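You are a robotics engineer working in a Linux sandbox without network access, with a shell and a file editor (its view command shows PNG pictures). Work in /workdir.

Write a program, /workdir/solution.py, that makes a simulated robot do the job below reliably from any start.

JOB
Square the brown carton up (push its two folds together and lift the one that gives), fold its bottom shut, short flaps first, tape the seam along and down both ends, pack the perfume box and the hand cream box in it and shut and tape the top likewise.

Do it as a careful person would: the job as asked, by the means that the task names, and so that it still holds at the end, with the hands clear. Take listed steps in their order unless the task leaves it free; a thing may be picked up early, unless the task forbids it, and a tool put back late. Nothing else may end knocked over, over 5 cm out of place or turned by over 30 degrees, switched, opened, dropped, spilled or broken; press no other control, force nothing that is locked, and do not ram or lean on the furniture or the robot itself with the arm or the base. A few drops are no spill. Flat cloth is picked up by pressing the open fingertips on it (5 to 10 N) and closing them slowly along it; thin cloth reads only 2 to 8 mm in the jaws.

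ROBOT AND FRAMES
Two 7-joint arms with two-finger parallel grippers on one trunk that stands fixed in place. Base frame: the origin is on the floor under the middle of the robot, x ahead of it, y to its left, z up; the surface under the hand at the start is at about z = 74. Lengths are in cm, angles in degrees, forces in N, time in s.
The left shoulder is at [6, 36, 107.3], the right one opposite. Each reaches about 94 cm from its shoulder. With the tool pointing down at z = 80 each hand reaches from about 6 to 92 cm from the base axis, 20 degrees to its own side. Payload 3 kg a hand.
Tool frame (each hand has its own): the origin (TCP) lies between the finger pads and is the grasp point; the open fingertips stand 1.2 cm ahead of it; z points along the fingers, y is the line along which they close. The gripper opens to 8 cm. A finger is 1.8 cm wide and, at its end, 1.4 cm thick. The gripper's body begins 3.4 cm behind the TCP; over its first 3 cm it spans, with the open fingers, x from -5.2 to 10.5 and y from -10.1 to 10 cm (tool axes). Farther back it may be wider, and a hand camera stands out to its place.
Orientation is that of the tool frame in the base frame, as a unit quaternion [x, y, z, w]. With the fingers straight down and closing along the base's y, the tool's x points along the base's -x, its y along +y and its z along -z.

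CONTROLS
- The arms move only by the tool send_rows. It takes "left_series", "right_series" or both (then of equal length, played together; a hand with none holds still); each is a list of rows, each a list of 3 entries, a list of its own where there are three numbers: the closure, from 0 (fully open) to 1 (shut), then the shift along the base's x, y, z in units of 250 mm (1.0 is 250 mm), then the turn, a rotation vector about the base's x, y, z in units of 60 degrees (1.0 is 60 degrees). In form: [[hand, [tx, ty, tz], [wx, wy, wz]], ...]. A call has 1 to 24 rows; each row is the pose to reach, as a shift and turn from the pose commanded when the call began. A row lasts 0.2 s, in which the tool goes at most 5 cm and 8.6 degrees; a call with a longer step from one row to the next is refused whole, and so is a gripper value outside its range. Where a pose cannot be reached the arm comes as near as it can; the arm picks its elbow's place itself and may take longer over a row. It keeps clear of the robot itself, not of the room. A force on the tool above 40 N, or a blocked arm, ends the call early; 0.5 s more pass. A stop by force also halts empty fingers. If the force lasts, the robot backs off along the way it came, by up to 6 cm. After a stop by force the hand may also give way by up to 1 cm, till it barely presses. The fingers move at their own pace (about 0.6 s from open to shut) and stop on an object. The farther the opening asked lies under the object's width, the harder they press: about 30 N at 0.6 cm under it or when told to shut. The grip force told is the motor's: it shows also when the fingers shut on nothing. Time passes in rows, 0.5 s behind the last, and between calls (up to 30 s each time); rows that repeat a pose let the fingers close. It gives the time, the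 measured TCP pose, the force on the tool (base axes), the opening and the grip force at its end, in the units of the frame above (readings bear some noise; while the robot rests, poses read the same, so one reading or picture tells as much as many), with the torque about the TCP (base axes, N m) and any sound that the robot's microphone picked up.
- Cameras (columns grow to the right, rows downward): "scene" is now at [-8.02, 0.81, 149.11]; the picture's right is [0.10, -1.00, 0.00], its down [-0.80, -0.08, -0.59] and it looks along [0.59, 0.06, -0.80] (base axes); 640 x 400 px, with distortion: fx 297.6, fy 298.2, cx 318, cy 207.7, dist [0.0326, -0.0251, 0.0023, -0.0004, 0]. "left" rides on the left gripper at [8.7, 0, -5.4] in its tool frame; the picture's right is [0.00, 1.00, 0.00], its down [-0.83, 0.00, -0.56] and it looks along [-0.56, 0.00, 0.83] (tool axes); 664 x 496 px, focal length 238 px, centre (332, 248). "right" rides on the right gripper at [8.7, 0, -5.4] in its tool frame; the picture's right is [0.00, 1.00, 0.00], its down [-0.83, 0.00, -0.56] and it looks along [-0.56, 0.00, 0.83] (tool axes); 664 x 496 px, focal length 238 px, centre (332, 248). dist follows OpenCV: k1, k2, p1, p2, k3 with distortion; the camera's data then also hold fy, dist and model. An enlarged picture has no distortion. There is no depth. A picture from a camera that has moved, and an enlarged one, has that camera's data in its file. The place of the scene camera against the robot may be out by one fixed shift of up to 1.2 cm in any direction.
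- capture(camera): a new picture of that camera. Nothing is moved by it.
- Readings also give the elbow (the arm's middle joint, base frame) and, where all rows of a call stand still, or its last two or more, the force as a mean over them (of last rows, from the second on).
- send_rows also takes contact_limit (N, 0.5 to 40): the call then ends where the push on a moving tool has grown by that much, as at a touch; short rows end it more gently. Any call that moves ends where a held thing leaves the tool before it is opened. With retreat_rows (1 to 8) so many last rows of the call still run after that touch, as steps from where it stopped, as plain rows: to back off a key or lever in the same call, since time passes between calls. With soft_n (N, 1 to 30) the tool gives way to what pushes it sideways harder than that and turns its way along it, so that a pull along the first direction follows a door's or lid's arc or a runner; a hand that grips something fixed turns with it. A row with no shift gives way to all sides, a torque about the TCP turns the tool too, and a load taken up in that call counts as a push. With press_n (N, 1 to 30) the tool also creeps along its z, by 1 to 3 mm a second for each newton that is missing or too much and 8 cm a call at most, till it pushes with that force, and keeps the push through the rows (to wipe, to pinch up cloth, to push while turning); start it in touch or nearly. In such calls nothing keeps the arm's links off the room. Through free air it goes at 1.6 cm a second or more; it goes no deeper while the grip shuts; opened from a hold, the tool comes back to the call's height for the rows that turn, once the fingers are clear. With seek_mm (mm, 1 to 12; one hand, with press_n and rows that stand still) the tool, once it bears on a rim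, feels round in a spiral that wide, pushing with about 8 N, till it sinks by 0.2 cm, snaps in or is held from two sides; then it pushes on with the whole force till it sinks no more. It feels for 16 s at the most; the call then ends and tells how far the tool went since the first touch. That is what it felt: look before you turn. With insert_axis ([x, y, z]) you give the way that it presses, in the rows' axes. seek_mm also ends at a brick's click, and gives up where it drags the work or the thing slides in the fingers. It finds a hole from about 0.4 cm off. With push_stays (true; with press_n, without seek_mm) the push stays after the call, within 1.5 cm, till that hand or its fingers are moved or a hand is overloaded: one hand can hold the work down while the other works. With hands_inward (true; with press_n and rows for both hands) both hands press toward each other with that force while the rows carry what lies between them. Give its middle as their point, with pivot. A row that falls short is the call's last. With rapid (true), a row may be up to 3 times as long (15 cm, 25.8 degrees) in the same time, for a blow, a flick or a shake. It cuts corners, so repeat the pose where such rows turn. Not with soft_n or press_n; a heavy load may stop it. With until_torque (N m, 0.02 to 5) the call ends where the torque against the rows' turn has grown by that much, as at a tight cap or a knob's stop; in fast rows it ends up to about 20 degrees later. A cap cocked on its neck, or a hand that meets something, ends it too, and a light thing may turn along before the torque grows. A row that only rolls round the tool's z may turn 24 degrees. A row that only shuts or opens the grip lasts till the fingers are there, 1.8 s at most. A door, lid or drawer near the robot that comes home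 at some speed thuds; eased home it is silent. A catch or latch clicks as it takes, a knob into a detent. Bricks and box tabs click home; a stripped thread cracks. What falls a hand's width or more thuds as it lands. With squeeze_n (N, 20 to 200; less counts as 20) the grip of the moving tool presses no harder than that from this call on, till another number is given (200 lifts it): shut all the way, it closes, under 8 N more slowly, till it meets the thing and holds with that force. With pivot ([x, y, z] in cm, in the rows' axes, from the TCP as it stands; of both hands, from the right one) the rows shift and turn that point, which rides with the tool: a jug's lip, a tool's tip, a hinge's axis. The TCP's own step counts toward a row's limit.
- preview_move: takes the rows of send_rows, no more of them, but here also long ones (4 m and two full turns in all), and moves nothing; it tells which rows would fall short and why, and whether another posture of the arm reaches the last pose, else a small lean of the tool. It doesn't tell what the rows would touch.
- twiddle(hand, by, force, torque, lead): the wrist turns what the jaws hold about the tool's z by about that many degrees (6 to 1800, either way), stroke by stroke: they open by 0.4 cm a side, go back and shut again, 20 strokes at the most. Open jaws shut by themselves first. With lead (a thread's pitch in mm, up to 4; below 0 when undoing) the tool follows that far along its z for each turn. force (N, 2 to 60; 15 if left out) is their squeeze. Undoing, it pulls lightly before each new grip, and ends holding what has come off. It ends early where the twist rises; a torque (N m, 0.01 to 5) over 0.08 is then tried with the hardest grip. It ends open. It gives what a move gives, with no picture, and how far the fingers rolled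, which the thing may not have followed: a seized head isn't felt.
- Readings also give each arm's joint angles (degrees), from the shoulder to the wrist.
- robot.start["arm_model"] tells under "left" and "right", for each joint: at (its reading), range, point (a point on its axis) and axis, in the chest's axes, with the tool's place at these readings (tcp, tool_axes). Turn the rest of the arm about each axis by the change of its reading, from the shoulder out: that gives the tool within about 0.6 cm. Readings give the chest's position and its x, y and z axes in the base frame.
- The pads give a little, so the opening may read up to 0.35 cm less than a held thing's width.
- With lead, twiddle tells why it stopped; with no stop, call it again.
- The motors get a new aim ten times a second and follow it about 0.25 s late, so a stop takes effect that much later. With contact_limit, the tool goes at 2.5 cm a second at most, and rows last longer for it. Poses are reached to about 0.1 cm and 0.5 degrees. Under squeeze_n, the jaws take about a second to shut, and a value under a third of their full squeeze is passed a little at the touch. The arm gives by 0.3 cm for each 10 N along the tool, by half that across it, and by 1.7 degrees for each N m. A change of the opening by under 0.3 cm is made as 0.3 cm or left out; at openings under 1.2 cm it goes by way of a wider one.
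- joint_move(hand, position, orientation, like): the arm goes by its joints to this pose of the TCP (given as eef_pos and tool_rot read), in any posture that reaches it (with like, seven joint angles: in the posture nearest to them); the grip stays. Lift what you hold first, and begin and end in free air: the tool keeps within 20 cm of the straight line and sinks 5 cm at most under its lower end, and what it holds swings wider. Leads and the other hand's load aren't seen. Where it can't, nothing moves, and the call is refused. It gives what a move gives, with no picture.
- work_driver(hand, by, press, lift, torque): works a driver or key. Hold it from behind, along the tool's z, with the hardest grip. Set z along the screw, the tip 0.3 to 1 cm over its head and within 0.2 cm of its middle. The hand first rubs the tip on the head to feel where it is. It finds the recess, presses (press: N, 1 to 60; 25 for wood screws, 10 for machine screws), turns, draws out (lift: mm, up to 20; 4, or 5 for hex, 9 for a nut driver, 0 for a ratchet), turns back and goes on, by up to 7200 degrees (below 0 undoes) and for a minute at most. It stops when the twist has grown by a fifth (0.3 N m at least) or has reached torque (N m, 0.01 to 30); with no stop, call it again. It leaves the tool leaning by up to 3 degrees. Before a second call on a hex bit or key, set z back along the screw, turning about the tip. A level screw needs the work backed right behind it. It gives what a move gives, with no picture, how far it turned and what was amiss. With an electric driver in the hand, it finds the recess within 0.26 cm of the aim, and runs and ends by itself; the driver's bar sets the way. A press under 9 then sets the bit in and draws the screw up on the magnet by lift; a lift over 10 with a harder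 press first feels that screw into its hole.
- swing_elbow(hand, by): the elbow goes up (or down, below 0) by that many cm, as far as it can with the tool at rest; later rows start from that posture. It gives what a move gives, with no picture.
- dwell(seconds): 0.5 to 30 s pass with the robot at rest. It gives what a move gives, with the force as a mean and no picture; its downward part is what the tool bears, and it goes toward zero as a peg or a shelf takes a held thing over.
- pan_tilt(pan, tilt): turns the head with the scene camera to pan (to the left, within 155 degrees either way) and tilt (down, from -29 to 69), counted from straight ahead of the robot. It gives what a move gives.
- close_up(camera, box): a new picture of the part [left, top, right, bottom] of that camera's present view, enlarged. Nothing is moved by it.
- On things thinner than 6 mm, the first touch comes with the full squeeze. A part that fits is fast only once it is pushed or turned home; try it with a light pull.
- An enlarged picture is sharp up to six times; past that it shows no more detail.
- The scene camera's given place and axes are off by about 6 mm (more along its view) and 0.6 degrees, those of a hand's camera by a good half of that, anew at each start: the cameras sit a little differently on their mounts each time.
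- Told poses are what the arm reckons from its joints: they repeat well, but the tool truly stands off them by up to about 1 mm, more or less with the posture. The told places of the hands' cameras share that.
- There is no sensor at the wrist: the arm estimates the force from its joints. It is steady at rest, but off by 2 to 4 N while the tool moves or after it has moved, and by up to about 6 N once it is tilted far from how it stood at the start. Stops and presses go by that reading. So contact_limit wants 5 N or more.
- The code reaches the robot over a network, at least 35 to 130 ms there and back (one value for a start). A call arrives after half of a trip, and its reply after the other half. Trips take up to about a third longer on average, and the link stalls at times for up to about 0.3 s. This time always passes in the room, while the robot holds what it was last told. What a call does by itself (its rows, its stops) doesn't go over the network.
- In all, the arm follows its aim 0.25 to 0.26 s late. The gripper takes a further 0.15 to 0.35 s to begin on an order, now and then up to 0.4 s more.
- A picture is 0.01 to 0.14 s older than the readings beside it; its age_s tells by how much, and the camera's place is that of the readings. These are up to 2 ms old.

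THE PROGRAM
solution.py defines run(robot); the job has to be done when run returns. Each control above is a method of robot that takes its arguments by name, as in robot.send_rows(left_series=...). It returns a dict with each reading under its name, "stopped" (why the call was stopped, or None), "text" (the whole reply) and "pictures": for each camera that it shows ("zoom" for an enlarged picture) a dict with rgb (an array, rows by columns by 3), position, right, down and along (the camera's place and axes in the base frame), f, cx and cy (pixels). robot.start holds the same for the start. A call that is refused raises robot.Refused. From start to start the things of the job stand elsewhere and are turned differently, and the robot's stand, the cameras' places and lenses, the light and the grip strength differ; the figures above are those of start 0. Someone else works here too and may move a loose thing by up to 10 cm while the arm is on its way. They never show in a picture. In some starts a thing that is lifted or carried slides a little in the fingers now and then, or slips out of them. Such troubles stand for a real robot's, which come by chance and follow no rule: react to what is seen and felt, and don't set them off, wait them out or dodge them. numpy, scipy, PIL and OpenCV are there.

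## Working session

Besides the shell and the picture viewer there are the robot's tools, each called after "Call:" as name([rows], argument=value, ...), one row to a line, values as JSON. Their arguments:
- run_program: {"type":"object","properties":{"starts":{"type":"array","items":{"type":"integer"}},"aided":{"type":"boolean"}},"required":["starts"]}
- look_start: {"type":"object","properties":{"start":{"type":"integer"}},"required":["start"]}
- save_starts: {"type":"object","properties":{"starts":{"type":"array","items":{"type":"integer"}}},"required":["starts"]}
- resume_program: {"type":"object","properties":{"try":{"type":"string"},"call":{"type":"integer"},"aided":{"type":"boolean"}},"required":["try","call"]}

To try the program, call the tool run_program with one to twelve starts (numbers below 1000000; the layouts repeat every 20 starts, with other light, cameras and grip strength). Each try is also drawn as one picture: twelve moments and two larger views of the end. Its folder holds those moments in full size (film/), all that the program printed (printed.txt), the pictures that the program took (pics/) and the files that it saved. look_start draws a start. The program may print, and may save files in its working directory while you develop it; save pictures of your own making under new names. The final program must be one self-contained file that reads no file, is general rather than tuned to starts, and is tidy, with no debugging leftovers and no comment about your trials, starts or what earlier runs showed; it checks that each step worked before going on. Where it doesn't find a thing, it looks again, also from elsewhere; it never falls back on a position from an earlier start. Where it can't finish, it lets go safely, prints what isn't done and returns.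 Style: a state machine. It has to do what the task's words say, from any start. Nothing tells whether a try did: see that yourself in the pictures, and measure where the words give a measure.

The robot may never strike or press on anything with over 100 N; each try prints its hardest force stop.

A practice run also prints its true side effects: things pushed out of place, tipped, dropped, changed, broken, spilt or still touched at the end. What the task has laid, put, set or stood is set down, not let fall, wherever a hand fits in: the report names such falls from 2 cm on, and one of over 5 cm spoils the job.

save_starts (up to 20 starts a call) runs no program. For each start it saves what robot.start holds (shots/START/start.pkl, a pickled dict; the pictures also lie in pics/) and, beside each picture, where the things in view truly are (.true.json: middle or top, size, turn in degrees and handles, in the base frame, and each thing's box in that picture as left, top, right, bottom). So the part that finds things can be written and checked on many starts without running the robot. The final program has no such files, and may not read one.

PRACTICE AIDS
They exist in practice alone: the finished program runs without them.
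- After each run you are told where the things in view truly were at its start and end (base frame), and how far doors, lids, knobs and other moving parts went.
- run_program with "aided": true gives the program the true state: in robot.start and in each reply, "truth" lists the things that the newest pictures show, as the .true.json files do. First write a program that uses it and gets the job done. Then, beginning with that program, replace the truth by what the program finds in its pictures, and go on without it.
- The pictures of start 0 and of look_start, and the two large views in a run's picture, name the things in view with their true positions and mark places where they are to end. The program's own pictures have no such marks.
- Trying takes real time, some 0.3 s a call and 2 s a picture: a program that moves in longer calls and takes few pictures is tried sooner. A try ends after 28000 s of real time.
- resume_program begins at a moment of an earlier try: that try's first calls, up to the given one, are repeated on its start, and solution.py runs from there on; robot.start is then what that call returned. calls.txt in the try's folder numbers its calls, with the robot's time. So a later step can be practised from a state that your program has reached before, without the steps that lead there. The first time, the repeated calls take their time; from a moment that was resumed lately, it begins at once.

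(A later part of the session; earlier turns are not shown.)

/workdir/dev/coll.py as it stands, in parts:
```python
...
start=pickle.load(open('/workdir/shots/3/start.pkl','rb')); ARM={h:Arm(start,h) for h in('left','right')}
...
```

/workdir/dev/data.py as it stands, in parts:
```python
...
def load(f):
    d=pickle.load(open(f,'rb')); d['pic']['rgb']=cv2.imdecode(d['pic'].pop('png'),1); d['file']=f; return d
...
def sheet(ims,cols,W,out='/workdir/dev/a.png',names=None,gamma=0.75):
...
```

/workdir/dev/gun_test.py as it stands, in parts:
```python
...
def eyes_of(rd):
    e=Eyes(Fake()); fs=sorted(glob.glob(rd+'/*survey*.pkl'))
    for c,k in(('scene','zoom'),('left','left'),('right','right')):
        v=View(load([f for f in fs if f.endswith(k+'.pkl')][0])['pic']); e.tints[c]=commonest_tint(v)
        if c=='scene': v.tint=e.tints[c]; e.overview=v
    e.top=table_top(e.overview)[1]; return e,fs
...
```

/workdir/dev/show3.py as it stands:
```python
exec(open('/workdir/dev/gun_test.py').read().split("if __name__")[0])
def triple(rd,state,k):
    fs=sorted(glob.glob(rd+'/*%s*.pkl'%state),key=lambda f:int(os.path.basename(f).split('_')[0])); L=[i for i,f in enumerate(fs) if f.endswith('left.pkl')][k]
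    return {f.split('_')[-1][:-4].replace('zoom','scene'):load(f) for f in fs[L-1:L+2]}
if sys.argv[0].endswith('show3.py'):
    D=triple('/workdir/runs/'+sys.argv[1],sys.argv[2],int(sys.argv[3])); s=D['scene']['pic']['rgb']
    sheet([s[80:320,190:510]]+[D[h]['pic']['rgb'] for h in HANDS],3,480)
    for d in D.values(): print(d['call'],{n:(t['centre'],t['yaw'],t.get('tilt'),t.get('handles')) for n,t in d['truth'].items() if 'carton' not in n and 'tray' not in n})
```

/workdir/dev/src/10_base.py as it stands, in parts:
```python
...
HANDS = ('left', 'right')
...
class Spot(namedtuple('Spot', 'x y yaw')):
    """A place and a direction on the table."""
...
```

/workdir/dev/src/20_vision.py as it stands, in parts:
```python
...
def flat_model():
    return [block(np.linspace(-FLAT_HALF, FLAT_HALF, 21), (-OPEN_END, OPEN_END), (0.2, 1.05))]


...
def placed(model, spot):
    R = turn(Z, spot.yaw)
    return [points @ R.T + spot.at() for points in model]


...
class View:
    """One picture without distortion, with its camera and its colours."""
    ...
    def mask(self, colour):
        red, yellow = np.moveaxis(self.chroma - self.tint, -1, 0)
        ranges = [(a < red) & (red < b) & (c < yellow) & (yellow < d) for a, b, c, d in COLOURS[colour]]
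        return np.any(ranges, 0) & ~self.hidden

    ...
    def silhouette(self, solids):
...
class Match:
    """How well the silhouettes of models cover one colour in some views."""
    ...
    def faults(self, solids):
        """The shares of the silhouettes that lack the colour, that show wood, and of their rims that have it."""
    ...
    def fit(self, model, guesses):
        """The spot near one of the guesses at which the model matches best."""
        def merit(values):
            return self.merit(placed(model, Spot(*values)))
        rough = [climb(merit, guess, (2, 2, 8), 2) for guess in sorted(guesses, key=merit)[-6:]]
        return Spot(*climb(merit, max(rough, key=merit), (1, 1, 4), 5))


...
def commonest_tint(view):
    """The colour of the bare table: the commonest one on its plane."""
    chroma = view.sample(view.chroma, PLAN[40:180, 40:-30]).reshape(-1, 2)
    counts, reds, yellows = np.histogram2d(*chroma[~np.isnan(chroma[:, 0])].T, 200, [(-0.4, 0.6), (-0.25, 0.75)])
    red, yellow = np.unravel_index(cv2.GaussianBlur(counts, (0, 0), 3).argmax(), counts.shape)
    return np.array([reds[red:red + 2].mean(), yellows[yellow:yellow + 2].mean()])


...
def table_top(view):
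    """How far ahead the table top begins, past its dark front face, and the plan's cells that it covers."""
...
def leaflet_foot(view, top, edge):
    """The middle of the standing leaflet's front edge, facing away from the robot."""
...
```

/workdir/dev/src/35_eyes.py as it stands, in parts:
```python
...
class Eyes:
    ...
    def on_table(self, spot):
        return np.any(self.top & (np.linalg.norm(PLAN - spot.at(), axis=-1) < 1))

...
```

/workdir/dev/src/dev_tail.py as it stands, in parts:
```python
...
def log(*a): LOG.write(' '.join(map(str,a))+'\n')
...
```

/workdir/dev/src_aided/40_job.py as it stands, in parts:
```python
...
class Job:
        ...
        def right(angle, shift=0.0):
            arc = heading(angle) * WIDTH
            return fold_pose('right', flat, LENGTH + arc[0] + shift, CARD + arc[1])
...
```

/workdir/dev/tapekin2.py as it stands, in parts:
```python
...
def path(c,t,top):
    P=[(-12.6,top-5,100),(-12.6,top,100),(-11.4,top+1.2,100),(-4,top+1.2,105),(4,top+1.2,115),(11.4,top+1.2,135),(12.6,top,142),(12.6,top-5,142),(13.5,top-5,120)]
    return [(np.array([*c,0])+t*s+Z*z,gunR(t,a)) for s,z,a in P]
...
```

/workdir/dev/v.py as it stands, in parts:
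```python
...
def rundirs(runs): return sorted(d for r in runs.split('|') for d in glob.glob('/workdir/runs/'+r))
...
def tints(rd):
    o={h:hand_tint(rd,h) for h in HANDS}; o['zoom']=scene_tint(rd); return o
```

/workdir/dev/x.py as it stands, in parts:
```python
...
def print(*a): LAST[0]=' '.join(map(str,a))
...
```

```bash
cd /workdir; sed -n '/STATE.*take_gun/,$p' runs/081_start19/log.txt | cut -c1-260 | grep -v "^time\|^left_\|^right_" | head -90
```

```text
STATE #83 t=164 take_gun elbows 46 -34
    gun 0 [50.9 -52.9 -13.0] TRUE [50.8, -52.8, 76.9] yaw -13.0 tilt 0 h [[41.3, -52.4, 76.9]] (7.5s)
    from_hands gun [50.7 -52.9 -12.5] guess [50.9 -52.9 -13.0] err(al -0.05 ac -0.08 yaw 0.5) (0.2s)
STATE #91 t=187 tape elbows 31 -51
   #92 send_rows [] stopped in row 6 (right hand): the held thing left the tool; the commanded pose is now the measured one
   TROUBLE l [45.0 26.0 110.0] e[0.0 0.0 0.0] F[1.1 -0.6 -1.8] w7.98 g0 J[-8,-35,22,148,12,56,5] | r [60.1 -34.8 96.8] e[0.0 0.0 0.0] F[0.4 0.8 1.0] w0.00 g30 J[-29,37,11,101,57,106,33]
STATE #92 t=188 recover elbows 31 -47
STATE #96 t=195 inspect elbows 32 -49
    carton ('bottom up', 92, 50) [52.7 -13.3 205.0] planned [52.7 -13.1 205.0] err(al 0.10 ac 0.08 yaw -2.6) Kbf=50 Kw=88 fbf=50 lbf=94 rbf=94 rw=92 (0.4s)
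STATE #100 t=199 fetch_gun elbows 32 -32
    gun -90 [65.6 -27.0 242.0] TRUE [66.1, -26.8, 78.9] yaw -120.0 tilt 90 h [[70.8, -18.7, 77.2]] (7.9s)
    stroke right 4 cam 170..170 lean -0 (0.3s)
STATE #107 t=221 inspect elbows 32 -39
    carton ('bottom up', 92, 50) [52.7 -13.2 204.0] planned [52.7 -13.3 205.0] err(al 0.08 ac 0.02 yaw -3.6) Kbf=50 Kw=88 fbf=50 lbf=94 rbf=94 rw=92 (0.2s)
STATE #111 t=225 fetch_gun elbows 32 -37
    gun -90 [72.5 -31.1 238.2] TRUE [73.1, -30.9, 78.9] yaw -124.0 tilt 90 h [[78.3, -23.2, 77.2]] (8.3s)
    stroke right 4 cam -70..-70 lean -0 (0.3s)
STATE #118 t=249 inspect elbows 32 -37
    carton ('bottom up', 92, 50) [52.7 -13.2 205.0] planned [52.7 -13.2 205.0] err(al 0.08 ac 0.02 yaw -2.6) Kbf=50 Kw=88 fbf=50 lbf=94 rbf=94 rw=92 (0.2s)
STATE #122 t=255 fetch_gun elbows 32 -35
    gun 0 [66.0 -25.9 229.2] TRUE [66.1, -25.5, 76.9] yaw -131.0 tilt 0 h [[71.0, -17.4, 76.9]] (8.2s)
    route 10: 66,-26,229 66,-35,257 57,-44,302 51,-53,347 51,-53,347 (0.7s)
    stroke right 10 cam -130..-12 lean -0 (0.5s)
STATE #130 t=283 inspect elbows 32 -50
    carton ('bottom up', 92, 50) [52.5 -13.2 204.0] planned [52.7 -13.2 205.0] err(al 0.25 ac -0.06 yaw -3.6) Kbf=50 Kw=88 fbf=50 lbf=94 rbf=94 rw=92 (0.2s)
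STATE #134 t=291 fetch_gun elbows 32 -32
    gun 0 [50.5 -51.9 334.2] TRUE [50.4, -51.6, 76.9] yaw -26.0 tilt 0 h [[41.3, -49.1, 76.9]] (7.9s)
STATE #137 t=291 take_gun elbows 0 0
    gun 0 [50.6 -51.8 334.5] TRUE [50.4, -51.6, 76.9] yaw -26.0 tilt 0 h [[41.3, -49.1, 76.9]] (8.0s)
    from_hands gun [50.3 -51.6 -25.5] guess [50.6 -51.8 -25.5] err(al -0.03 ac -0.05 yaw 0.5) (0.2s)
STATE #145 t=322 tape elbows 32 -50
    roll [-13.6 -6.5 94.0] lag -0.10 dz -0.02 F[2.6 -1.3 -5.1] w2.21 g39 slide 0.00 0 (0.0s)
    roll [-10.9 -6.5 86.0] lag -0.98 dz 0.09 F[5.3 1.8 -5.1] w2.26 g40 slide 0.00 0 (0.0s)
    roll [-9.1 -1.8 86.0] lag -1.14 dz 0.13 F[8.1 3.6 -4.3] w2.37 g39 slide 0.00 0 (0.0s)
    roll [-10.1 2.8 98.0] lag -0.72 dz 0.10 F[8.4 1.7 -3.7] w2.27 g39 slide 0.00 0 (0.0s)
    touch False right z 109.71 w2.27 (0.0s)
   TROUBLE l [45.5 -16.6 92.8] e[0.0 0.0 0.0] F[-3.2 -0.9 17.3] w7.94 g0 J[12,36,49,105,-48,52,85] | r [62.6 -8.5 109.7] e[0.1 0.1 0.1] F[6.0 2.2 -1.0] w2.27 g39 J[-19,34,31,95,66,95,47]
STATE #155 t=352 recover elbows 32 -40
   #156 send_rows ['heard: snap'] None
    touch False right z 76.25 w2.21 (0.0s)
STATE #171 t=399 inspect elbows 32 -63
    carton ('bottom up', 92, 50) [50.1 -14.4 200.0] planned [52.5 -13.2 205.0] err(al 0.10 ac 0.01 yaw -0.9) Kbf=53 Kw=92 fbf=53 lbf=94 lw=88 rbf=94 rw=88 (0.5s)
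STATE #175 t=401 fetch_gun elbows 31 -32
    gun 0 [54.9 -54.3 349.5] TRUE [54.7, -54.1, 76.9] yaw -11.0 tilt 0 h [[45.2, -54.0, 76.9]] (6.9s)
    route 2: 55,-54,350 51,-53,347 (0.6s)
    stroke right 2 cam -130..-132 lean -0 (0.2s)
STATE #182 t=423 inspect elbows 31 -43
    carton ('bottom up', 92, 50) [50.0 -14.4 200.5] planned [50.1 -14.4 200.0] err(al 0.13 ac -0.08 yaw -0.4) Kbf=53 Kw=92 fbf=53 lbf=94 lw=88 rbf=94 rw=88 (0.2s)
STATE #186 t=427 fetch_gun elbows 31 -37
    gun 0 [50.9 -52.8 -12.5] TRUE [50.7, -52.7, 76.9] yaw -13.0 tilt 0 h [[41.2, -52.3, 76.9]] (6.9s)
STATE #189 t=427 take_gun elbows 0 0
    gun 0 [50.9 -52.9 -12.5] TRUE [50.7, -52.7, 76.9] yaw -13.0 tilt 0 h [[41.2, -52.3, 76.9]] (6.6s)
    from_hands gun [51.0 -52.9 -12.5] guess [50.9 -52.9 -12.5] err(al 0.33 ac -0.09 yaw 0.5) (0.1s)
STATE #197 t=455 tape elbows 31 -50
    roll [-13.6 -6.5 94.0] lag -0.07 dz -0.03 F[-0.1 1.2 -5.2] w2.21 g38 slide 0.00 0 (0.0s)
    roll [-10.9 -6.5 86.0] lag -1.12 dz 0.10 F[9.1 1.7 -3.8] w2.24 g39 slide 0.00 0 (0.0s)
    roll [-9.1 -1.8 86.0] lag -1.21 dz 0.04 F[8.0 2.4 -6.1] w2.40 g39 slide 0.00 1 (0.0s)
    roll [-10.1 2.8 98.0] lag -0.00 dz -0.01 F[0.7 -0.6 -3.5] w2.21 g39 slide 0.00 1 (0.0s)
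    touch True right z 110.74 w2.21 (0.0s)
    roll [-5.0 1.1 98.0] lag -0.02 dz 0.12 F[1.4 1.1 5.0] w2.21 g39 slide -0.07 2 (0.0s)
    roll [9.0 0.9 130.0] lag -0.21 dz 0.09 F[1.3 0.1 2.4] w2.19 g39 slide -0.07 0 (0.0s)
   #215 send_rows ['heard: snap'] None
   TROUBLE l [55.7 -12.4 92.6] e[0.0 0.0 0.0] F[-2.1 -0.4 17.5] w7.98 g0 J[12,42,40,90,-30,59,56] | r [22.9 -24.3 99.7] e[0.0 0.0 0.0] F[22.0 5.9 5.0] w3.39 g38 J[-30,-14,8,170,51,107,-46]
STATE #215 t=511 recover elbows 31 -39
   #218 send_rows [] stopped in row 3 (right hand): the force on the tool passed its limit at 52 N (the readings are from after the stop); the commanded pose is now the measured one
   TROUBLE l [48.1 8.4 103.7] e[0.0 0.0 0.0] F[0.2 -0.8 0.2] w7.98 g0 J[-17,-8,49,130,7,56,23] | r [46.7 -53.7 83.5] e[0.0 0.0 0.0] F[0.0 -0.3 -1.9] w2.21 g39 J[17,36,-41,116,-164,-33,64]
STATE #223 t=535 recover elbows 30 -49
   TROUBLE l [40.5 29.1 115.7] e[0.0 0.0 0.0] F[0.7 -0.2 0.9] w7.98 g0 J[-15,-41,20,141,13,78,-7] | r [46.6 -53.6 84.3] e[0.0 0.0 0.0] F[-0.1 0.5 -0.4] w2.21 g39 J[18,35,-42,116,-164,-33,64]
STATE #227 t=539 recover elbows 30 -34
   TROUBLE l [40.5 29.1 119.7] e[0.0 0.0 0.0] F[1.1 -2.0 0.2] w7.98 g0 J[-16,-41,20,135,13,84,-7] | r [46.6 -53.5 85.1] e[0.0 0.0 0.0] F[1.5 -1.3 -2.4] w2.21 g39 J[19,34,-43,117,-164,-33,64]
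rig
STATE #230 t=542 recover elbows 29 -34
   TROUBLE l [40.5 29.1 123.7] e[0.0 0.0 0.0] F[-0.2 -2.0 1.4] w7.98 g0 J[-16,-40,19,128,12,89,-6] | r [46.5 -53.5 85.8] e[0.0 0.0 0.0] F[0.9 0.8 -2.0] w2.21 g39 J[20,32,-44,118,-165,-33,64]
STATE #233 t=544 recover elbows 30 -34
   TROUBLE l [40.5 29.1 127.8] e[0.0 0.0 0.0] F[0.4 -1.0 -0.9] w7.98 g0 J[-16,-38,18,121,11,95,-6] | r [46.4 -53.5 86.8] e[0.0 0.0 0.0] F[1.0 2.0 -2.6] w2.21 g39 J[22,31,-46,119,-165,-32,64]
STATE #236 t=546 recover elbows 30 -34
   TROUBLE l [40.5 29.0 131.7] e[0.0 0.0 0.0] F[-1.1 -0.6 -2.2] w7.98 g0 J[-16,-35,17,114,10,100,-5] | r [46.3 -53.5 87.6] e[0.0 0.0 0.0] F[0.4 0.4 -1.6] w2.21 g39 J[23,30,-47,119,-165,-33,64]
righ
STATE #239 t=548 recover elbows 30 -34
   TROUBLE l [40.5 29.1 135.7] e[0.0 0.0 0.0] F[-0.9 -0.3 -1.5] w7.98 g0 J[-18,-32,18,105,10,106,-5] | r [46.2 -53.4 88.5] e[0.0 0.0 0.0] F[0.8 0.7 -1.8] w2.21 g39 J[25,28,-49,120,-165,-33,63]
righ
STATE #242 t=550 recover elbows 30 -34
   TROUBLE l [40.5 29.0 139.7] e[0.0 0.0 0.0] F[1.9 -0.9 -0.6] w7.98 g0 J[-18,-29,18,96,9,111,-4] | r [46.1 -53.4 89.3] e[0.0 0.0 0.0] F[0.0 -0.2 -1.5] w2.21 g39 J[27,27,-51,121,-165,-33,63]
STATE #245 t=553 recover elbows 31 -33
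STATE #245 t=553 give_up elbows 0 0
STATE #248 t=555 report elbows 32 -33
```

```bash
cd /workdir; cat dev/gun_test.py | head -40; ls runs/081_start12/*.pkl | head -30; ls runs/081_start19/film | head -20
```

```text
import sys; exec(open('/workdir/dev/v.py').read().split("exec(open('/workdir/dev/src_aided")[0])
class Fake:
    start={'head pan, tilt':(0,0)}
def eyes_of(rd):
    e=Eyes(Fake()); fs=sorted(glob.glob(rd+'/*survey*.pkl'))
    for c,k in(('scene','zoom'),('left','left'),('right','right')):
        v=View(load([f for f in fs if f.endswith(k+'.pkl')][0])['pic']); e.tints[c]=commonest_tint(v)
        if c=='scene': v.tint=e.tints[c]; e.overview=v
    e.top=table_top(e.overview)[1]; return e,fs
if __name__=='__main__' and sys.argv[0].endswith('gun_test.py'):
  for rd in sorted(glob.glob('/workdir/runs/07[04]_start*')):
    e,fs=eyes_of(rd); D={c:load([f for f in fs if f.endswith(k+'.pkl')][0]) for c,k in(('scene','zoom'),('left','left'),('right','right'))}
    e.take=lambda c,points=None:View(D[c]['pic'],e.tints[c]); T=D['scene']['truth']; t0=time.time()
    s=e.gun(); t=T['red tape gun']; o='%s gun %s d %s %.0f %.1fs'%(rd[-11:],s.kind,np.round(s.spot.at()[:2]-t['centre'][:2],1),wrap(s.spot.yaw-t['yaw']),time.time()-t0)
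    for n in GOODS:
        s=e.search(n,n,{0:box_model(n)},range(0,180,45)); o+=' | %s %.0f'%(np.round(s.spot.at()[:2]-T[n]['centre'][:2],1),wrap(s.spot.yaw-T[n]['yaw'],180))
    s=e.search('carton','card',{0:flat_model()},range(0,180,30)); o+=' | flat %s'%np.round(s.spot,1)
    for f in glob.glob(rd+'/*take_gun_right.pkl')[:2]:
        d=load(f); t=d['truth']['red tape gun']; g=Spot(*t['centre'][:2],t['yaw']); s=e.near([View(d['pic'],e.tints['right'])],'gun',gun_model(),g.moved(.7,-.5,2)); dd=s.at()-g.at(); o+=' | hand %.2f %.2f %.1f'%(dd@g.along,dd@g.across,s.yaw-g.yaw)
    print(o)
runs/081_start12/004_survey_zoom.pkl
runs/081_start12/005_survey_left.pkl
runs/081_start12/006_survey_right.pkl
runs/081_start12/007_survey_zoom.pkl
runs/081_start12/008_survey_left.pkl
runs/081_start12/009_survey_right.pkl
runs/081_start12/010_survey_zoom.pkl
runs/081_start12/011_survey_zoom.pkl
runs/081_start12/012_survey_left.pkl
runs/081_start12/013_survey_right.pkl
runs/081_start12/014_survey_zoom.pkl
runs/081_start12/015_survey_zoom.pkl
runs/081_start12/016_survey_left.pkl
runs/081_start12/017_survey_right.pkl
runs/081_start12/018_survey_zoom.pkl
runs/081_start12/019_survey_left.pkl
runs/081_start12/020_survey_right.pkl
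runs/081_start12/021_survey_zoom.pkl
runs/081_start12/023_place_flat_left.pkl
runs/081_start12/024_place_flat_right.pkl
runs/081_start12/029_place_flat_left.pkl
runs/081_start12/030_place_flat_right.pkl
runs/081_start12/033_square_left.pkl
runs/081_start12/034_square_right.pkl
runs/081_start12/042_inspect_zoom.pkl
runs/081_start12/044_square_left.pkl
runs/081_start12/045_square_right.pkl
runs/081_start12/053_inspect_zoom.pkl
runs/081_start12/055_square_left.pkl
runs/081_start12/056_square_right.pkl
00_0s.png
01_26s.png
02_59s.png
03_90s.png
04_118s.png
05_154s.png
06_187s.png
07_238s.png
08_299s.png
09_373s.png
10_467s.png
11_555s.png
```

```bash
cd /workdir; sed -n '/STATE.*take_gun/,/STATE.*turn_onto_end/p' runs/081_start16/log.txt | cut -c1-200 | grep -v "^time\|^left_\|^right_" | head -70
```

```text
STATE #83 t=169 take_gun elbows 46 -34
    gun 0 [56.0 -50.8 353.8] TRUE [55.6, -51.2, 76.9] yaw -7.0 tilt 0 h [[46.2, -51.8, 76.9]] (7.5s)
    from_hands gun [56.1 -51.0 -6.0] guess [56.0 -50.8 -6.2] err(al 0.51 ac 0.26 yaw 1.0) (0.2s)
STATE #91 t=191 tape elbows 31 -51
    roll [-13.6 -6.5 94.0] lag -0.08 dz -0.01 F[2.3 0.4 -6.5] w2.20 g30 slide 0.00 0 (0.0s)
    roll [-10.9 -6.5 86.0] lag -0.80 dz 0.10 F[7.3 3.6 -5.2] w2.21 g30 slide 0.00 0 (0.0s)
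    roll [-9.1 -1.8 86.0] lag -0.85 dz 0.09 F[6.9 3.7 -9.5] w2.38 g30 slide 0.00 2 (0.0s)
    roll [-10.1 2.8 98.0] lag 0.02 dz -0.01 F[4.1 2.8 -6.3] w2.20 g30 slide 0.00 0 (0.0s)
    touch True right z 111.50 w2.20 (0.0s)
    roll [-5.0 1.1 98.0] lag -0.06 dz -0.02 F[2.6 -1.7 -5.3] w2.20 g31 slide 0.69 0 (0.0s)
   #103 send_rows ['heard: snap'] None
    roll [9.0 0.9 130.0] lag -0.09 dz -0.00 F[2.3 0.5 -1.6] w2.18 g30 slide 0.69 0 (0.0s)
    roll [14.1 -1.7 158.0] lag -0.09 dz 0.03 F[3.7 0.6 -6.7] w2.52 g30 slide 0.69 0 (0.0s)
    roll [13.1 -1.7 158.0] lag -0.09 dz 0.07 F[2.3 0.0 -6.8] w2.52 g30 slide 0.69 0 (0.0s)
    roll [12.8 -1.7 158.0] lag -0.09 dz 0.06 F[1.6 -0.7 -7.3] w2.52 g30 slide 0.69 0 (0.0s)
    roll [12.6 -1.7 158.0] lag -0.12 dz 0.04 F[1.1 -1.1 -7.3] w2.52 g30 slide 0.69 0 (0.0s)
    roll [12.3 -1.7 158.0] lag -0.10 dz 0.03 F[3.1 -1.3 -6.9] w2.52 g30 slide 0.69 0 (0.0s)
    roll [12.1 -1.7 158.0] lag -0.14 dz 0.02 F[2.6 0.4 -6.3] w2.52 g30 slide 0.69 0 (0.0s)
    roll [11.8 -1.7 158.0] lag -0.10 dz -0.01 F[0.1 -0.6 -7.0] w2.52 g30 slide 0.69 0 (0.0s)
    roll [11.6 -1.7 158.0] lag -0.11 dz 0.03 F[2.1 -0.7 -6.2] w2.52 g30 slide 0.69 0 (0.0s)
    roll [11.3 -1.7 158.0] lag -0.14 dz -0.00 F[1.0 -0.4 -6.4] w2.52 g30 slide 0.69 0 (0.0s)
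    roll [11.1 -1.7 158.0] lag -0.11 dz 0.04 F[0.1 -0.3 -6.7] w2.52 g30 slide 0.69 0 (0.0s)
    roll [10.8 -1.7 158.0] lag -0.05 dz 0.03 F[0.7 -0.3 -6.6] w2.52 g30 slide 0.69 0 (0.0s)
   TROUBLE l [58.5 -10.5 92.6] e[0.0 0.0 0.0] F[-1.1 -2.2 18.2] w7.93 g0 J[10,43,40,88,-31,60,58] | r [28.7 -24.1 99.9] e[0.0 -0.0 0.0] F[0.7 -0.3 -6.6] w2.52 g30 J[-29,-4,13,159,52,107,-49]
STATE #119 t=257 recover elbows 31 -39
    touch True right z 76.97 w2.20 (0.0s)
STATE #135 t=308 inspect elbows 31 -65
    carton ('bottom up', 92, 50) [53.1 -12.8 203.2] planned [53.0 -12.8 205.0] err(al -0.46 ac -0.28 yaw -3.5) Kbf=53 Kw=88 fbf=53 lbf=93 rbf=93 rw=92 (0.3s)
STATE #139 t=311 fetch_gun elbows 31 -31
    gun 0 [56.7 -50.5 353.5] TRUE [56.3, -50.9, 76.9] yaw -7.0 tilt 0 h [[46.8, -51.4, 76.9]] (6.3s)
STATE #142 t=311 take_gun elbows 0 0
    gun 0 [56.7 -50.5 353.5] TRUE [56.3, -50.9, 76.9] yaw -7.0 tilt 0 h [[46.8, -51.4, 76.9]] (6.5s)
    from_hands gun [56.4 -50.7 -6.5] guess [56.7 -50.5 -6.5] err(al 0.10 ac 0.22 yaw 0.5) (0.2s)
STATE #150 t=339 tape elbows 31 -50
    roll [-13.6 -6.5 94.0] lag -0.18 dz 0.02 F[0.5 0.0 -4.8] w2.20 g30 slide 0.00 0 (0.0s)
    roll [-10.9 -6.5 86.0] lag -0.69 dz 0.13 F[7.3 3.2 -6.1] w2.22 g30 slide 0.00 0 (0.0s)
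    roll [-9.1 -1.8 86.0] lag -0.81 dz 0.05 F[8.7 3.2 -6.2] w2.39 g30 slide 0.00 1 (0.0s)
    roll [-10.1 2.8 98.0] lag -0.02 dz 0.04 F[2.8 1.8 -6.4] w2.20 g30 slide 0.00 0 (0.0s)
    touch True right z 110.81 w2.20 (0.0s)
    roll [-5.0 1.1 98.0] lag -0.10 dz 0.09 F[4.1 0.8 1.4] w2.20 g30 slide 0.00 1 (0.0s)
    roll [9.0 0.9 130.0] lag -0.26 dz 0.08 F[2.3 1.4 -0.6] w2.18 g30 slide 0.00 1 (0.0s)
    roll [14.1 -1.7 158.0] lag 0.15 dz -0.08 F[2.0 -1.1 -6.2] w2.20 g30 slide 0.00 0 (0.0s)
    roll [13.1 -1.7 158.0] lag 0.24 dz -0.16 F[-2.5 -1.9 -5.9] w2.20 g30 slide 0.00 1 (0.0s)
    roll [12.8 -1.7 158.0] lag 0.43 dz -0.08 F[-6.3 -3.7 -4.9] w2.18 g30 slide 0.00 0 (0.0s)
    roll [12.5 -5.5 158.0] lag 0.54 dz -0.04 F[-7.9 -4.6 -2.5] w2.20 g30 slide 0.00 1 (0.0s)
    roll [12.1 -5.5 146.0] lag 0.60 dz -0.22 F[-3.7 -3.1 -5.7] w2.25 g30 slide 0.00 0 (0.0s)
    roll [12.0 -5.5 139.0] lag 0.67 dz -0.18 F[-3.6 -2.2 -4.6] w2.26 g30 slide 0.00 0 (0.0s)
   #174 send_rows ['heard: snap'] None
    roll [11.9 -5.5 134.0] lag 0.60 dz -0.16 F[-3.3 -1.6 -6.8] w2.27 g30 slide 0.00 0 (0.0s)
    roll [15.1 -5.5 125.0] lag 0.08 dz -0.17 F[3.7 1.3 -9.9] w2.27 g30 slide 0.00 0 (0.0s)
STATE #176 t=411 return_gun elbows 31 -44
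    touch True right z 76.95 w2.20 (0.0s)
    from_hands gun [56.8 -50.7 353.0] guess [56.2 -50.9 353.2] err(al 0.47 ac 0.22 yaw 1.0) (0.2s)
STATE #187 t=446 inspect elbows 31 -64
    carton ('bottom up', 92, 90) [53.3 -12.6 203.5] planned [53.1 -12.8 205.0] err(al -0.70 ac -0.33 yaw -2.9) Kbf=90 Kw=89 fbf=90 lbf=93 rbf=93 rw=91 (0.4s)
STATE #191 t=452 check_tape elbows 31 -32
    share 1.00 (0.0s)
    share 1.00 (0.0s)
    share 1.00 (0.0s)
STATE #196 t=468 turn_onto_end elbows 31 -32
STATE #292 t=675 take_gun elbows 49 -34
    gun 0 [56.9 -50.6 353.2] TRUE [56.3, -50.9, 76.9] yaw -8.0 tilt 0 h [[46.8, -51.4, 76.9]] (6.5s)
    from_hands gun [56.5 -50.7 -7.0] guess [56.9 -50.6 -6.8] err(al 0.20 ac 0.22 yaw 1.0) (0.2s)
STATE #300 t=697 tape elbows 31 -51
    roll [-13.6 -6.5 94.0] lag -0.04 dz 0.00 F[1.0 0.8 -7.3] w2.20 g30 slide 0.00 0 (0.0s)
    roll [-10.9 -6.5 86.0] lag -0.79 dz 0.01 F[6.7 5.2 -6.0] w2.24 g30 slide 0.00 1 (0.0s)
   #307 send_rows ['heard: rip, snap, rip'] None
    roll [-9.1 -1.8 86.0] lag -0.95 dz 0.11 F[8.7 2.5 -7.2] w2.42 g30 slide 0.00 2 (0.0s)
    roll [-10.1 2.8 98.0] lag 0.06 dz -0.01 F[2.8 0.9 -7.8] w2.20 g30 slide 0.00 1 (0.0s)
    touch True right z 103.32 w2.20 (0.0s)
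```

```bash
cd /workdir
sed -n 1,30p dev/v.py | cut -c1-200
cat > /tmp/a.py <<'E'
exec(open('/workdir/dev/show3.py').read().split("if sys.argv[0].endswith('show3")[0])
rd='/workdir/runs/081_start12'; e,fs=eyes_of(rd); print(e.tints)
D=[load(rd+'/%s.pkl'%n) for n in('033_square_left','034_square_right')]; V=[View(d['pic'],e.tints[h]) for d,h in zip(D,HANDS)]
g=Spot(49.1,-23.4,280.2); m=Match(V,'carton'); s=m.fit(flat_model(),[g]); print(s,m.faults(placed(flat_model(),s)),e.on_table(s))
ims=[]
for d,v in zip(D,V):
    im=d['pic']['rgb'].copy(); c,_=cv2.findContours(v.silhouette(placed(flat_model(),s)),0,1); cv2.drawContours(im,c,-1,(0,255,0),1); ims.append(im)
    k=np.zeros_like(im); k[v.mask('carton')]=(255,160,0); k[v.mask('wood')]=(90,90,90); cv2.drawContours(k,c,-1,(0,255,0),1); ims.append(k)
sheet(ims,4,400)
E
python3 /tmp/a.py
```

```text
import sys,time; sys.path.insert(0,'/workdir/dev')
from data import *
for f in ('10_base','20_vision','30_poses','35_eyes'): exec(open('/workdir/dev/src/%s.py'%f).read())
exec(open('/workdir/dev/src_aided/truth_eyes.py').read().split('class Eyes')[0].replace("LOG=open('log.txt','w',buffering=1)",""))
def mode_tint(v,pts):
    c=v.sample(v.chroma,pts).reshape(-1,2); c=c[~np.isnan(c[:,0])]
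    H,a,b=np.histogram2d(*c.T,bins=200,range=[[-.5,.5],[-.25,.75]]); H=cv2.GaussianBlur(H,(0,0),3); i,j=np.unravel_index(H.argmax(),H.shape); return np.array([a[i],b[j]])+.0025
GRID=np.stack(np.meshgrid(np.arange(20,115,.5),np.arange(-85,50,.5),[74.],indexing='ij'),-1)[:,:,0]
def draw(v,solids,rgb):
    im=rgb.copy(); c,_=cv2.findContours(v.silhouette(solids),cv2.RETR_LIST,cv2.CHAIN_APPROX_NONE); cv2.drawContours(im,c,-1,(0,255,0),1); return im
def rundirs(runs): return sorted(d for r in runs.split('|') for d in glob.glob('/workdir/runs/'+r))
def scene_tint(d): return mode_tint(View(load(glob.glob(d+'/*surveyz_zoom.pkl')[0])['pic']),GRID)
import json
def shot(k):
    s=pickle.load(open('/workdir/shots/%d/start.pkl'%k,'rb')); p=dict(s['pictures']['scene']); K=np.array([[p['f'],0,p['cx']],[0,p['fy'],p['cy']],[0,0,1]]); K2=K.copy(); K2[1,1]=p['f']
    p['rgb']=cv2.undistort(p['rgb'],K,np.array(p['dist']),None,K2); T={}
    for f in glob.glob('/workdir/shots/%d/pics/*.true.json'%k):
        d=json.load(open(f)); T.update({t['name']:t for t in (d if isinstance(d,list) else d['things'])})
    return p,s,T
def hand_tint(rd,h): return commonest_tint(View(shot(int(rd.split('start')[1]))[1]['pictures'][h]))
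def tints(rd):
    o={h:hand_tint(rd,h) for h in HANDS}; o['zoom']=scene_tint(rd); return o
{'scene': array([0.0725, 0.2325]), 'left': array([0.0725, 0.2225]), 'right': array([0.0825, 0.2425])}
Spot(x=np.float64(48.9125), y=np.float64(-23.9625), yaw=np.float64(279.7)) (np.float64(0.07004116542104633), np.float64(0.006547833153484406), np.float64(0.4434361269658769)) True
```

View /workdir/dev/a.png

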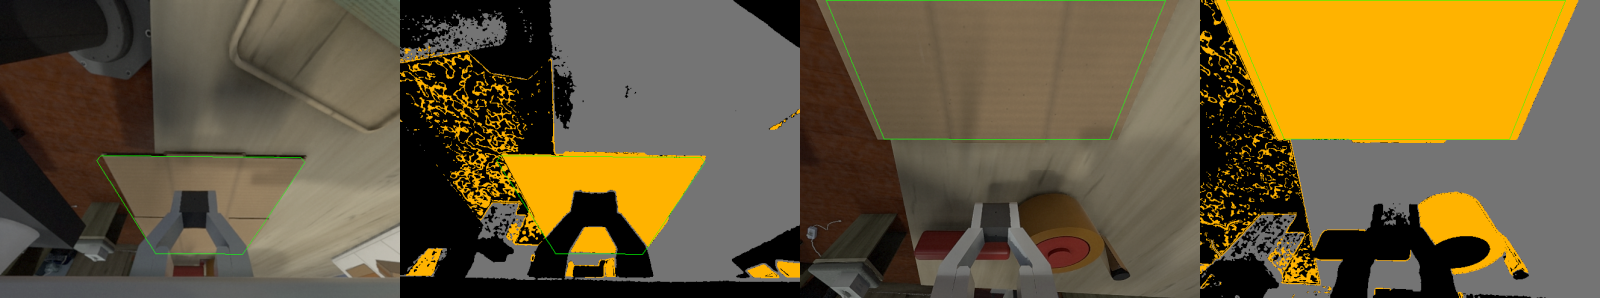

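```bash
cd /workdir; cat > dev/margins.py <<'E'
exec(open('/workdir/dev/show3.py').read().split("if sys.argv[0].endswith('show3")[0])
import re
def faults(m,solids,k):
    counts=np.zeros(2)
    for view,mask in zip(m.views,m.masks):
        inside=view.silhouette(solids); w=2*int(k*math.sqrt(inside.sum()))+3
        rim=cv2.dilate(inside,np.ones((w,w),np.uint8))>inside; counts+=[rim.sum(),(rim&mask).sum()]
    return counts[1]/(counts[0]+1)
for rd in rundirs('07[04]_start*|081*'):
    e,fs=eyes_of(rd); L=open(rd+'/log.txt').read(); out=[]
    S=[Spot(*map(float,m.split())) for m in re.findall(r'from_hands carton \[(.*?)\]',L)]
    for f in sorted(glob.glob(rd+'/*square_left.pkl')+glob.glob(rd+'/*place_flat_left.pkl'))[:4]:
        n=int(os.path.basename(f)[:3]); g=glob.glob(rd+'/%03d_*right.pkl'%(n+1))[0]
        V=[View(load(x)['pic'],e.tints[h]) for x,h in zip((f,g),HANDS)]; m=Match(V,'carton'); s=m.fit(flat_model(),S); so=placed(flat_model(),s)
        out.append('%.2f %.2f %.2f/%.2f'%(*m.faults(so),faults(m,so,.1)))
    print(rd[-11:],' | '.join(out))
E
python3 dev/margins.py
```

```text
Traceback (most recent call last):
  File "/workdir/dev/margins.py", line 9, in <module>
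    for rd in rundirs('07[04]_start*|081*'):
              ^^^^^^^
NameError: name 'rundirs' is not defined
```

```bash
cd /workdir; sed -n 1,40p dev/kin.py | cut -c1-220; grep -h "touch" runs/081_start1[3678]/log.txt | sort | uniq -c | sort -k5 | head -40
```

```text
import numpy as np, math
from scipy.spatial.transform import Rotation as Rot
def rodr(a,t):
    K=np.array([[0,-a[2],a[1]],[a[2],0,-a[0]],[-a[1],a[0],0]]); return np.eye(3)+math.sin(t)*K+(1-math.cos(t))*K@K
class Arm:
    def __init__(s,start,h):
        m=start['arm_model'][h]; c=np.array(start['chest position'])
        s.q0=np.array(m['at']); s.lim=np.array(m['range']); s.P=np.array(m['point'])+c
        s.A=np.array(m['axis']); s.A/=np.linalg.norm(s.A,axis=1)[:,None]
        s.tcp=np.array(m['tcp'])+c; U,_,V=np.linalg.svd(np.array(m['tool_axes']).T); s.R=U@V
    def fk(s,q):
        R=np.eye(3); t=np.zeros(3); P=[];A=[]
        for i in range(7):
            P.append(R@s.P[i]+t); A.append(R@s.A[i]); Q=rodr(s.A[i],math.radians(q[i]-s.q0[i]))
            t=t+R@(s.P[i]-Q@s.P[i]); R=R@Q
        return R@s.tcp+t,R@s.R,np.array(P),np.array(A)
    def ik(s,p,R,q,rest=None,it=40,pull=0.15):
        q=np.array(q,float); mid=s.lim.mean(1); half=(s.lim[:,1]-s.lim[:,0])/2
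        for k in range(it):
            x,X,P,A=s.fk(q); e=np.r_[(p-x)/20,Rot.from_matrix(R@X.T).as_rotvec()]
            J=np.vstack([np.cross(A,x-P).T/20,A.T]); Ji=J.T@np.linalg.inv(J@J.T+1e-3*np.eye(6))
            n=(q-mid)/half; g=-n**7*0.6
            if rest is not None: g=g+pull*np.radians(rest-q)*np.array([1,.3,1,0,.3,0,0])
            d=Ji@e+((np.eye(7)-Ji@J)@g if k<it-6 else 0); d*=min(1,0.3/max(1e-9,abs(d).max()))
            q=np.clip(q+np.degrees(d),s.lim[:,0],s.lim[:,1])
        x,X,P,A=s.fk(q)
        return q,np.linalg.norm(p-x)+20*Rot.from_matrix(R@X.T).magnitude(),(np.minimum(q-s.lim[:,0],s.lim[:,1]-q)).min()
      1     touch True right z 103.32 w2.20 (0.0s)
      1     touch True right z 103.36 w2.21 (0.0s)
      1     touch True right z 103.45 w2.20 (0.0s)
      1     touch True right z 103.56 w2.21 (0.0s)
      1     touch True right z 110.70 w2.21 (0.0s)
      1     touch True right z 110.81 w2.20 (0.0s)
      1     touch True right z 110.89 w2.20 (0.0s)
      1     touch True right z 110.90 w2.21 (0.0s)
      1     touch True right z 111.50 w2.20 (0.0s)
      1     touch True right z 76.84 w2.21 (0.0s)
      1     touch True right z 76.91 w2.21 (0.0s)
      1     touch True right z 76.92 w2.21 (0.0s)
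      2     touch True right z 76.93 w2.20 (0.0s)
      1     touch True right z 76.95 w2.20 (0.0s)
      1     touch True right z 76.97 w2.20 (0.0s)
      1     touch True right z 77.02 w2.20 (0.0s)
      1     touch True right z 77.20 w2.21 (0.0s)
      1     touch True left z 77.40 w5.01 (0.0s)
      1     touch True left z 77.41 w5.01 (0.0s)
      1     touch True left z 77.42 w5.00 (0.0s)
      1     touch True left z 77.46 w5.02 (0.0s)
      1     touch True left z 80.76 w4.09 (0.0s)
      1     touch True left z 80.81 w4.06 (0.0s)
      1     touch True left z 80.83 w4.06 (0.0s)
      1     touch True left z 80.83 w4.10 (0.0s)
```

```bash
cd /workdir; sed -i 's/^import re$/import re\nrundirs=lambda runs:sorted(d for r in runs.split("|") for d in glob.glob("\/workdir\/runs\/"+r))/' dev/margins.py; python3 dev/margins.py
```

```text
/070_start0 0.09 0.03 0.19/0.09 | 0.09 0.03 0.20/0.10 | 0.10 0.03 0.20/0.10 | 0.09 0.03 0.20/0.10
/070_start2 0.13 0.08 0.03/0.03 | 0.13 0.08 0.06/0.04 | 0.09 0.03 0.07/0.04
/070_start3 0.08 0.04 0.11/0.05 | 0.09 0.04 0.11/0.05 | 0.08 0.04 0.06/0.03
/070_start4 0.13 0.06 0.01/0.01 | 0.12 0.05 0.02/0.01 | 0.12 0.06 0.02/0.02 | 0.12 0.06 0.03/0.04
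/070_start5 0.13 0.06 0.04/0.02 | 0.14 0.07 0.03/0.02 | 0.08 0.02 0.10/0.06
/070_start6 0.10 0.04 0.11/0.07 | 0.10 0.04 0.10/0.07 | 0.10 0.04 0.07/0.03 | 0.07 0.01 0.12/0.05
074_start10 0.15 0.11 0.02/0.02 | 0.16 0.06 0.10/0.08 | 0.10 0.03 0.15/0.10
074_start11 0.12 0.07 0.03/0.02 | 0.11 0.07 0.09/0.08 | 0.08 0.01 0.14/0.11
/074_start4 0.11 0.06 0.01/0.01 | 0.11 0.05 0.02/0.01 | 0.13 0.06 0.02/0.02 | 0.11 0.06 0.01/0.03
/074_start7 0.11 0.06 0.09/0.04 | 0.11 0.04 0.14/0.10 | 0.08 0.02 0.26/0.16
/074_start8 0.09 0.05 0.05/0.04 | 0.09 0.04 0.05/0.04 | 0.09 0.03 0.07/0.05 | 0.09 0.03 0.07/0.05
/074_start9 0.10 0.05 0.10/0.05 | 0.07 0.04 0.11/0.06 | 0.09 0.05 0.10/0.05 | 0.08 0.05 0.11/0.05
081_start12 0.07 0.04 0.18/0.09 | 0.07 0.02 0.25/0.15 | 0.07 0.01 0.44/0.23 | 0.07 0.01 0.44/0.23
081_start13 0.12 0.07 0.02/0.01 | 0.12 0.06 0.08/0.08 | 0.08 0.01 0.09/0.07
081_start16 0.10 0.06 0.05/0.04 | 0.11 0.08 0.03/0.03 | 0.10 0.06 0.03/0.01
081_start17 0.09 0.04 0.08/0.04 | 0.08 0.04 0.09/0.05 | 0.08 0.02 0.06/0.04
081_start18 0.09 0.05 0.04/0.03 | 0.10 0.05 0.01/0.01 | 0.09 0.04 0.01/0.01
081_start19 0.15 0.09 0.02/0.02 | 0.15 0.10 0.00/0.02 | 0.12 0.06 0.01/0.01
```

```bash
cd /workdir; cat dev/coll.py | cut -c1-200 | head -30; cat > /tmp/a.py <<'E'
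exec(open('/workdir/dev/show3.py').read().split("if sys.argv[0].endswith('show3")[0])
import json,re
s=pickle.load(open('/workdir/shots/0/start.pkl','rb')); m=s['arm_model']['right']
print(np.round(m['point'][:3],1).tolist(),np.round(m['axis'][:3],2).tolist(),m['range'])
for k in range(20):
    s=pickle.load(open('/workdir/shots/%d/start.pkl'%k,'rb')); p=dict(s['pictures']['scene']); K=np.array([[p['f'],0,p['cx']],[0,p['fy'],p['cy']],[0,0,1]]); K2=K.copy(); K2[1,1]=p['f']
    p['rgb']=cv2.undistort(p['rgb'],K,np.array(p['dist']),None,K2); T={}
    for f in glob.glob('/workdir/shots/%d/pics/*.true.json'%k):
        d=json.load(open(f)); T.update({t['name']:t for t in (d if isinstance(d,list) else d['things'])})
    v=View(p); v.tint=commonest_tint(v); edge,top=table_top(v); L=leaflet_foot(v,top,edge); t=T.get('carton leaflet')
    print(k,edge,L and np.round(L,1),t and (t['centre'],t['yaw'],t.get('size'),t.get('tilt')),T.get('red tape gun',{}).get('centre'),T.get('wooden tray',{}).get('centre'))
E
python3 /tmp/a.py
```

```text
import sys,pickle; sys.path.insert(0,'/workdir/dev')
from lib0 import *; from kin import Arm
exec(open('/workdir/dev/steps.py').read())
start=pickle.load(open('/workdir/shots/3/start.pkl','rb')); ARM={h:Arm(start,h) for h in('left','right')}
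def meet(P,A,i,j):
    n=np.cross(A[i],A[j]); t=np.cross(P[j]-P[i],A[j])@n/(n@n); return P[i]+A[i]*t
def caps(h,q):
    x,R,P,A=ARM[h].fk(q); S=meet(P,A,0,1); W=meet(P,A,4,5); E=P[3]+A[3]*((S-P[3])@A[3]); T=lambda *v:x+R@np.array(v,float)
    return dict(up=(S,E,6.5),fore=(E,W,6),wr=(W,T(0,0,-21),5.5),l7=(T(0,0,-24),T(0,0,-13),4.8),slab=(T(0,-7.5,-7),T(0,7.5,-7),3.2),cam=(T(9,0,-6.8),T(3,0,-11),2.4),box=(T(-3.5,0,-6.5),T(0,0,-7),2),fin
ts=np.linspace(0,1,13)[:,None]
def gap(ql,qr):
    L,Rr=caps('left',ql),caps('right',qr); best=(99,)
    for n,(a,b,r) in L.items():
        for m,(c,d,s) in Rr.items():
            D=np.linalg.norm((a+(b-a)*ts)[:,None]-(c+(d-c)*ts)[None],axis=2).min()-r-s
            if D<best[0]: best=(round(D,1),n,m)
    return best
def ik(h,pose,q,**k): return ARM[h].ik(pose[0],pose[1],q,**k)
if __name__=='__main__':
    print('sym long flaps (ok)',gap([10,26,41,118,-61,29,72],[15,15,2,119,18,66,-148]))
    c=(50,-14.9);a=245;e,w=yawv(a)
    qr=ik('right',long_hand(c,a,91.2,1,90,4.4,-.65,-5.5),[15,20,2,112,18,66,-146])[0]
    print('032 after',gap([2.4,27.7,61.2,111.7,-41.6,51.9,21.6],qr))
    print('031 ok',gap([86,50,-42,76,20,71,112],[16,20,4,111,17,68,-143]))
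    R=rot(w,15)@vert(a-180); 
    for dw in(0,-8.3):
        p=np.array([*c,0])+e*8.8+w*(-4.5+dw)+Z*(98+(dw<0)*1.8); print('033',dw,gap(ik('left',(p,R),[2,27,55,111,-41,52,-20])[0],qr))
    H=holder(c,a,91.4,8,-45,15,0); q=ik('left',(H[0]-w*15+Z*8-e*1.9,vert(a-90)),[-4,-26,30,143,14,61,12],rest=np.array([-4,-26,50,143,14,61,12]))[0]; print('034',q.round(),gap(q,[6,59,22,55,54,126,60]
[[6.0, -36.0, 0.0], [6.0, -36.0, 0.0], [8.0, -35.8, 31.5]] [[0.0, 0.0, 1.0], [-0.08, 1.0, 0.0], [0.06, 0.0, 1.0]] [[-164.0, 164.0], [-99.0, 99.0], [-164.0, 164.0], [6.0, 174.0], [-164.0, 164.0], [-33.0, 179.0], [-209.0, 119.0]]
0 31.0 [ 83.7 -23.8   7.7] ([90.8, -22.5, 87.3], -82.0, [42.0, 19.3, 26.5], 0) [52.4, -55.4, 76.9] [51.7, 22.0, 74.6]
1 49.0 [105.5 -23.8   3.4] None [72.1, -49.7, 76.9] [73.9, 22.2, 74.6]
2 38.5 [93.2 -5.8 -7.1] None [61.9, -55.1, 76.9] [72.1, 14.8, 74.6]
3 25.5 [ 79.  -15.2  -0. ] ([85.5, -16.0, 87.3], -90.0, [42.0, 19.3, 26.5], 0) [47.6, -47.0, 76.9] [52.4, 23.5, 74.6]
4 39.5 [ 90.5 -24.8  -7.9] None [60.7, -45.3, 76.9] [59.8, 23.1, 74.6]
5 29.5 [ 82.2 -20.8  21.8] None [49.8, -49.7, 76.9] [53.6, 17.8, 74.6]
6 27.0 [ 83.4 -26.8   7.1] ([90.5, -25.0, 87.3], -84.0, [42.0, 19.3, 26.5], 0) [50.8, -50.8, 76.9] [49.2, 23.9, 74.6]
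7 40.5 [ 80.2 -19.8   7.1] None None [61.2, 30.0, 74.6]
8 31.0 [ 83.5 -15.8  -0. ] ([91.6, -15.6, 87.3], -90.0, [42.0, 19.3, 26.5], 0) None [57.9, 28.5, 74.6]
9 35.5 [88.5 -7.2 -0. ] None [54.2, -50.5, 76.9] [52.0, 21.7, 74.6]
10 39.5 [ 91.2 -19.2  12.1] None [59.5, -46.2, 76.9] [59.7, 18.4, 74.6]
11 40.0 [ 88.7 -24.5 -15.7] None [60.3, -48.2, 76.9] [60.2, 21.0, 74.6]
12 40.5 [ 93.  -25.8  12.5] None [58.6, -55.5, 76.9] [57.2, 15.5, 74.6]
13 29.5 [ 82.3 -26.5   2.5] None [52.6, -51.9, 76.9] [55.6, 15.4, 74.6]
14 31.0 [ 85.2 -25.    4.4] ([90.8, -23.7, 87.3], -85.0, [42.0, 19.3, 26.5], 0) [52.8, -47.2, 76.9] [59.8, 15.0, 74.6]
15 25.0 [ 78.2 -19.8  -5.5] ([85.7, -20.1, 87.3], -97.0, [42.0, 19.3, 26.5], 0) [44.9, -42.4, 76.9] [59.0, 24.8, 74.6]
16 36.0 [ 89.  -15.8  -0. ] None [55.6, -51.2, 76.9] [51.9, 22.0, 74.6]
17 30.0 [ 82.  -16.8  -5.9] ([90.8, -17.3, 87.3], -95.0, [42.0, 19.3, 26.5], 0) [49.5, -48.6, 76.9] [59.7, 26.4, 74.6]
18 24.5 [ 77.5 -29.8  -0. ] ([85.5, -28.8, 87.3], -88.0, [42.0, 19.3, 26.5], 0) [45.5, -54.6, 76.9] [57.4, 22.6, 74.6]
19 31.0 [ 85.  -27.8 -18.4] None None [57.8, 21.9, 74.6]
```

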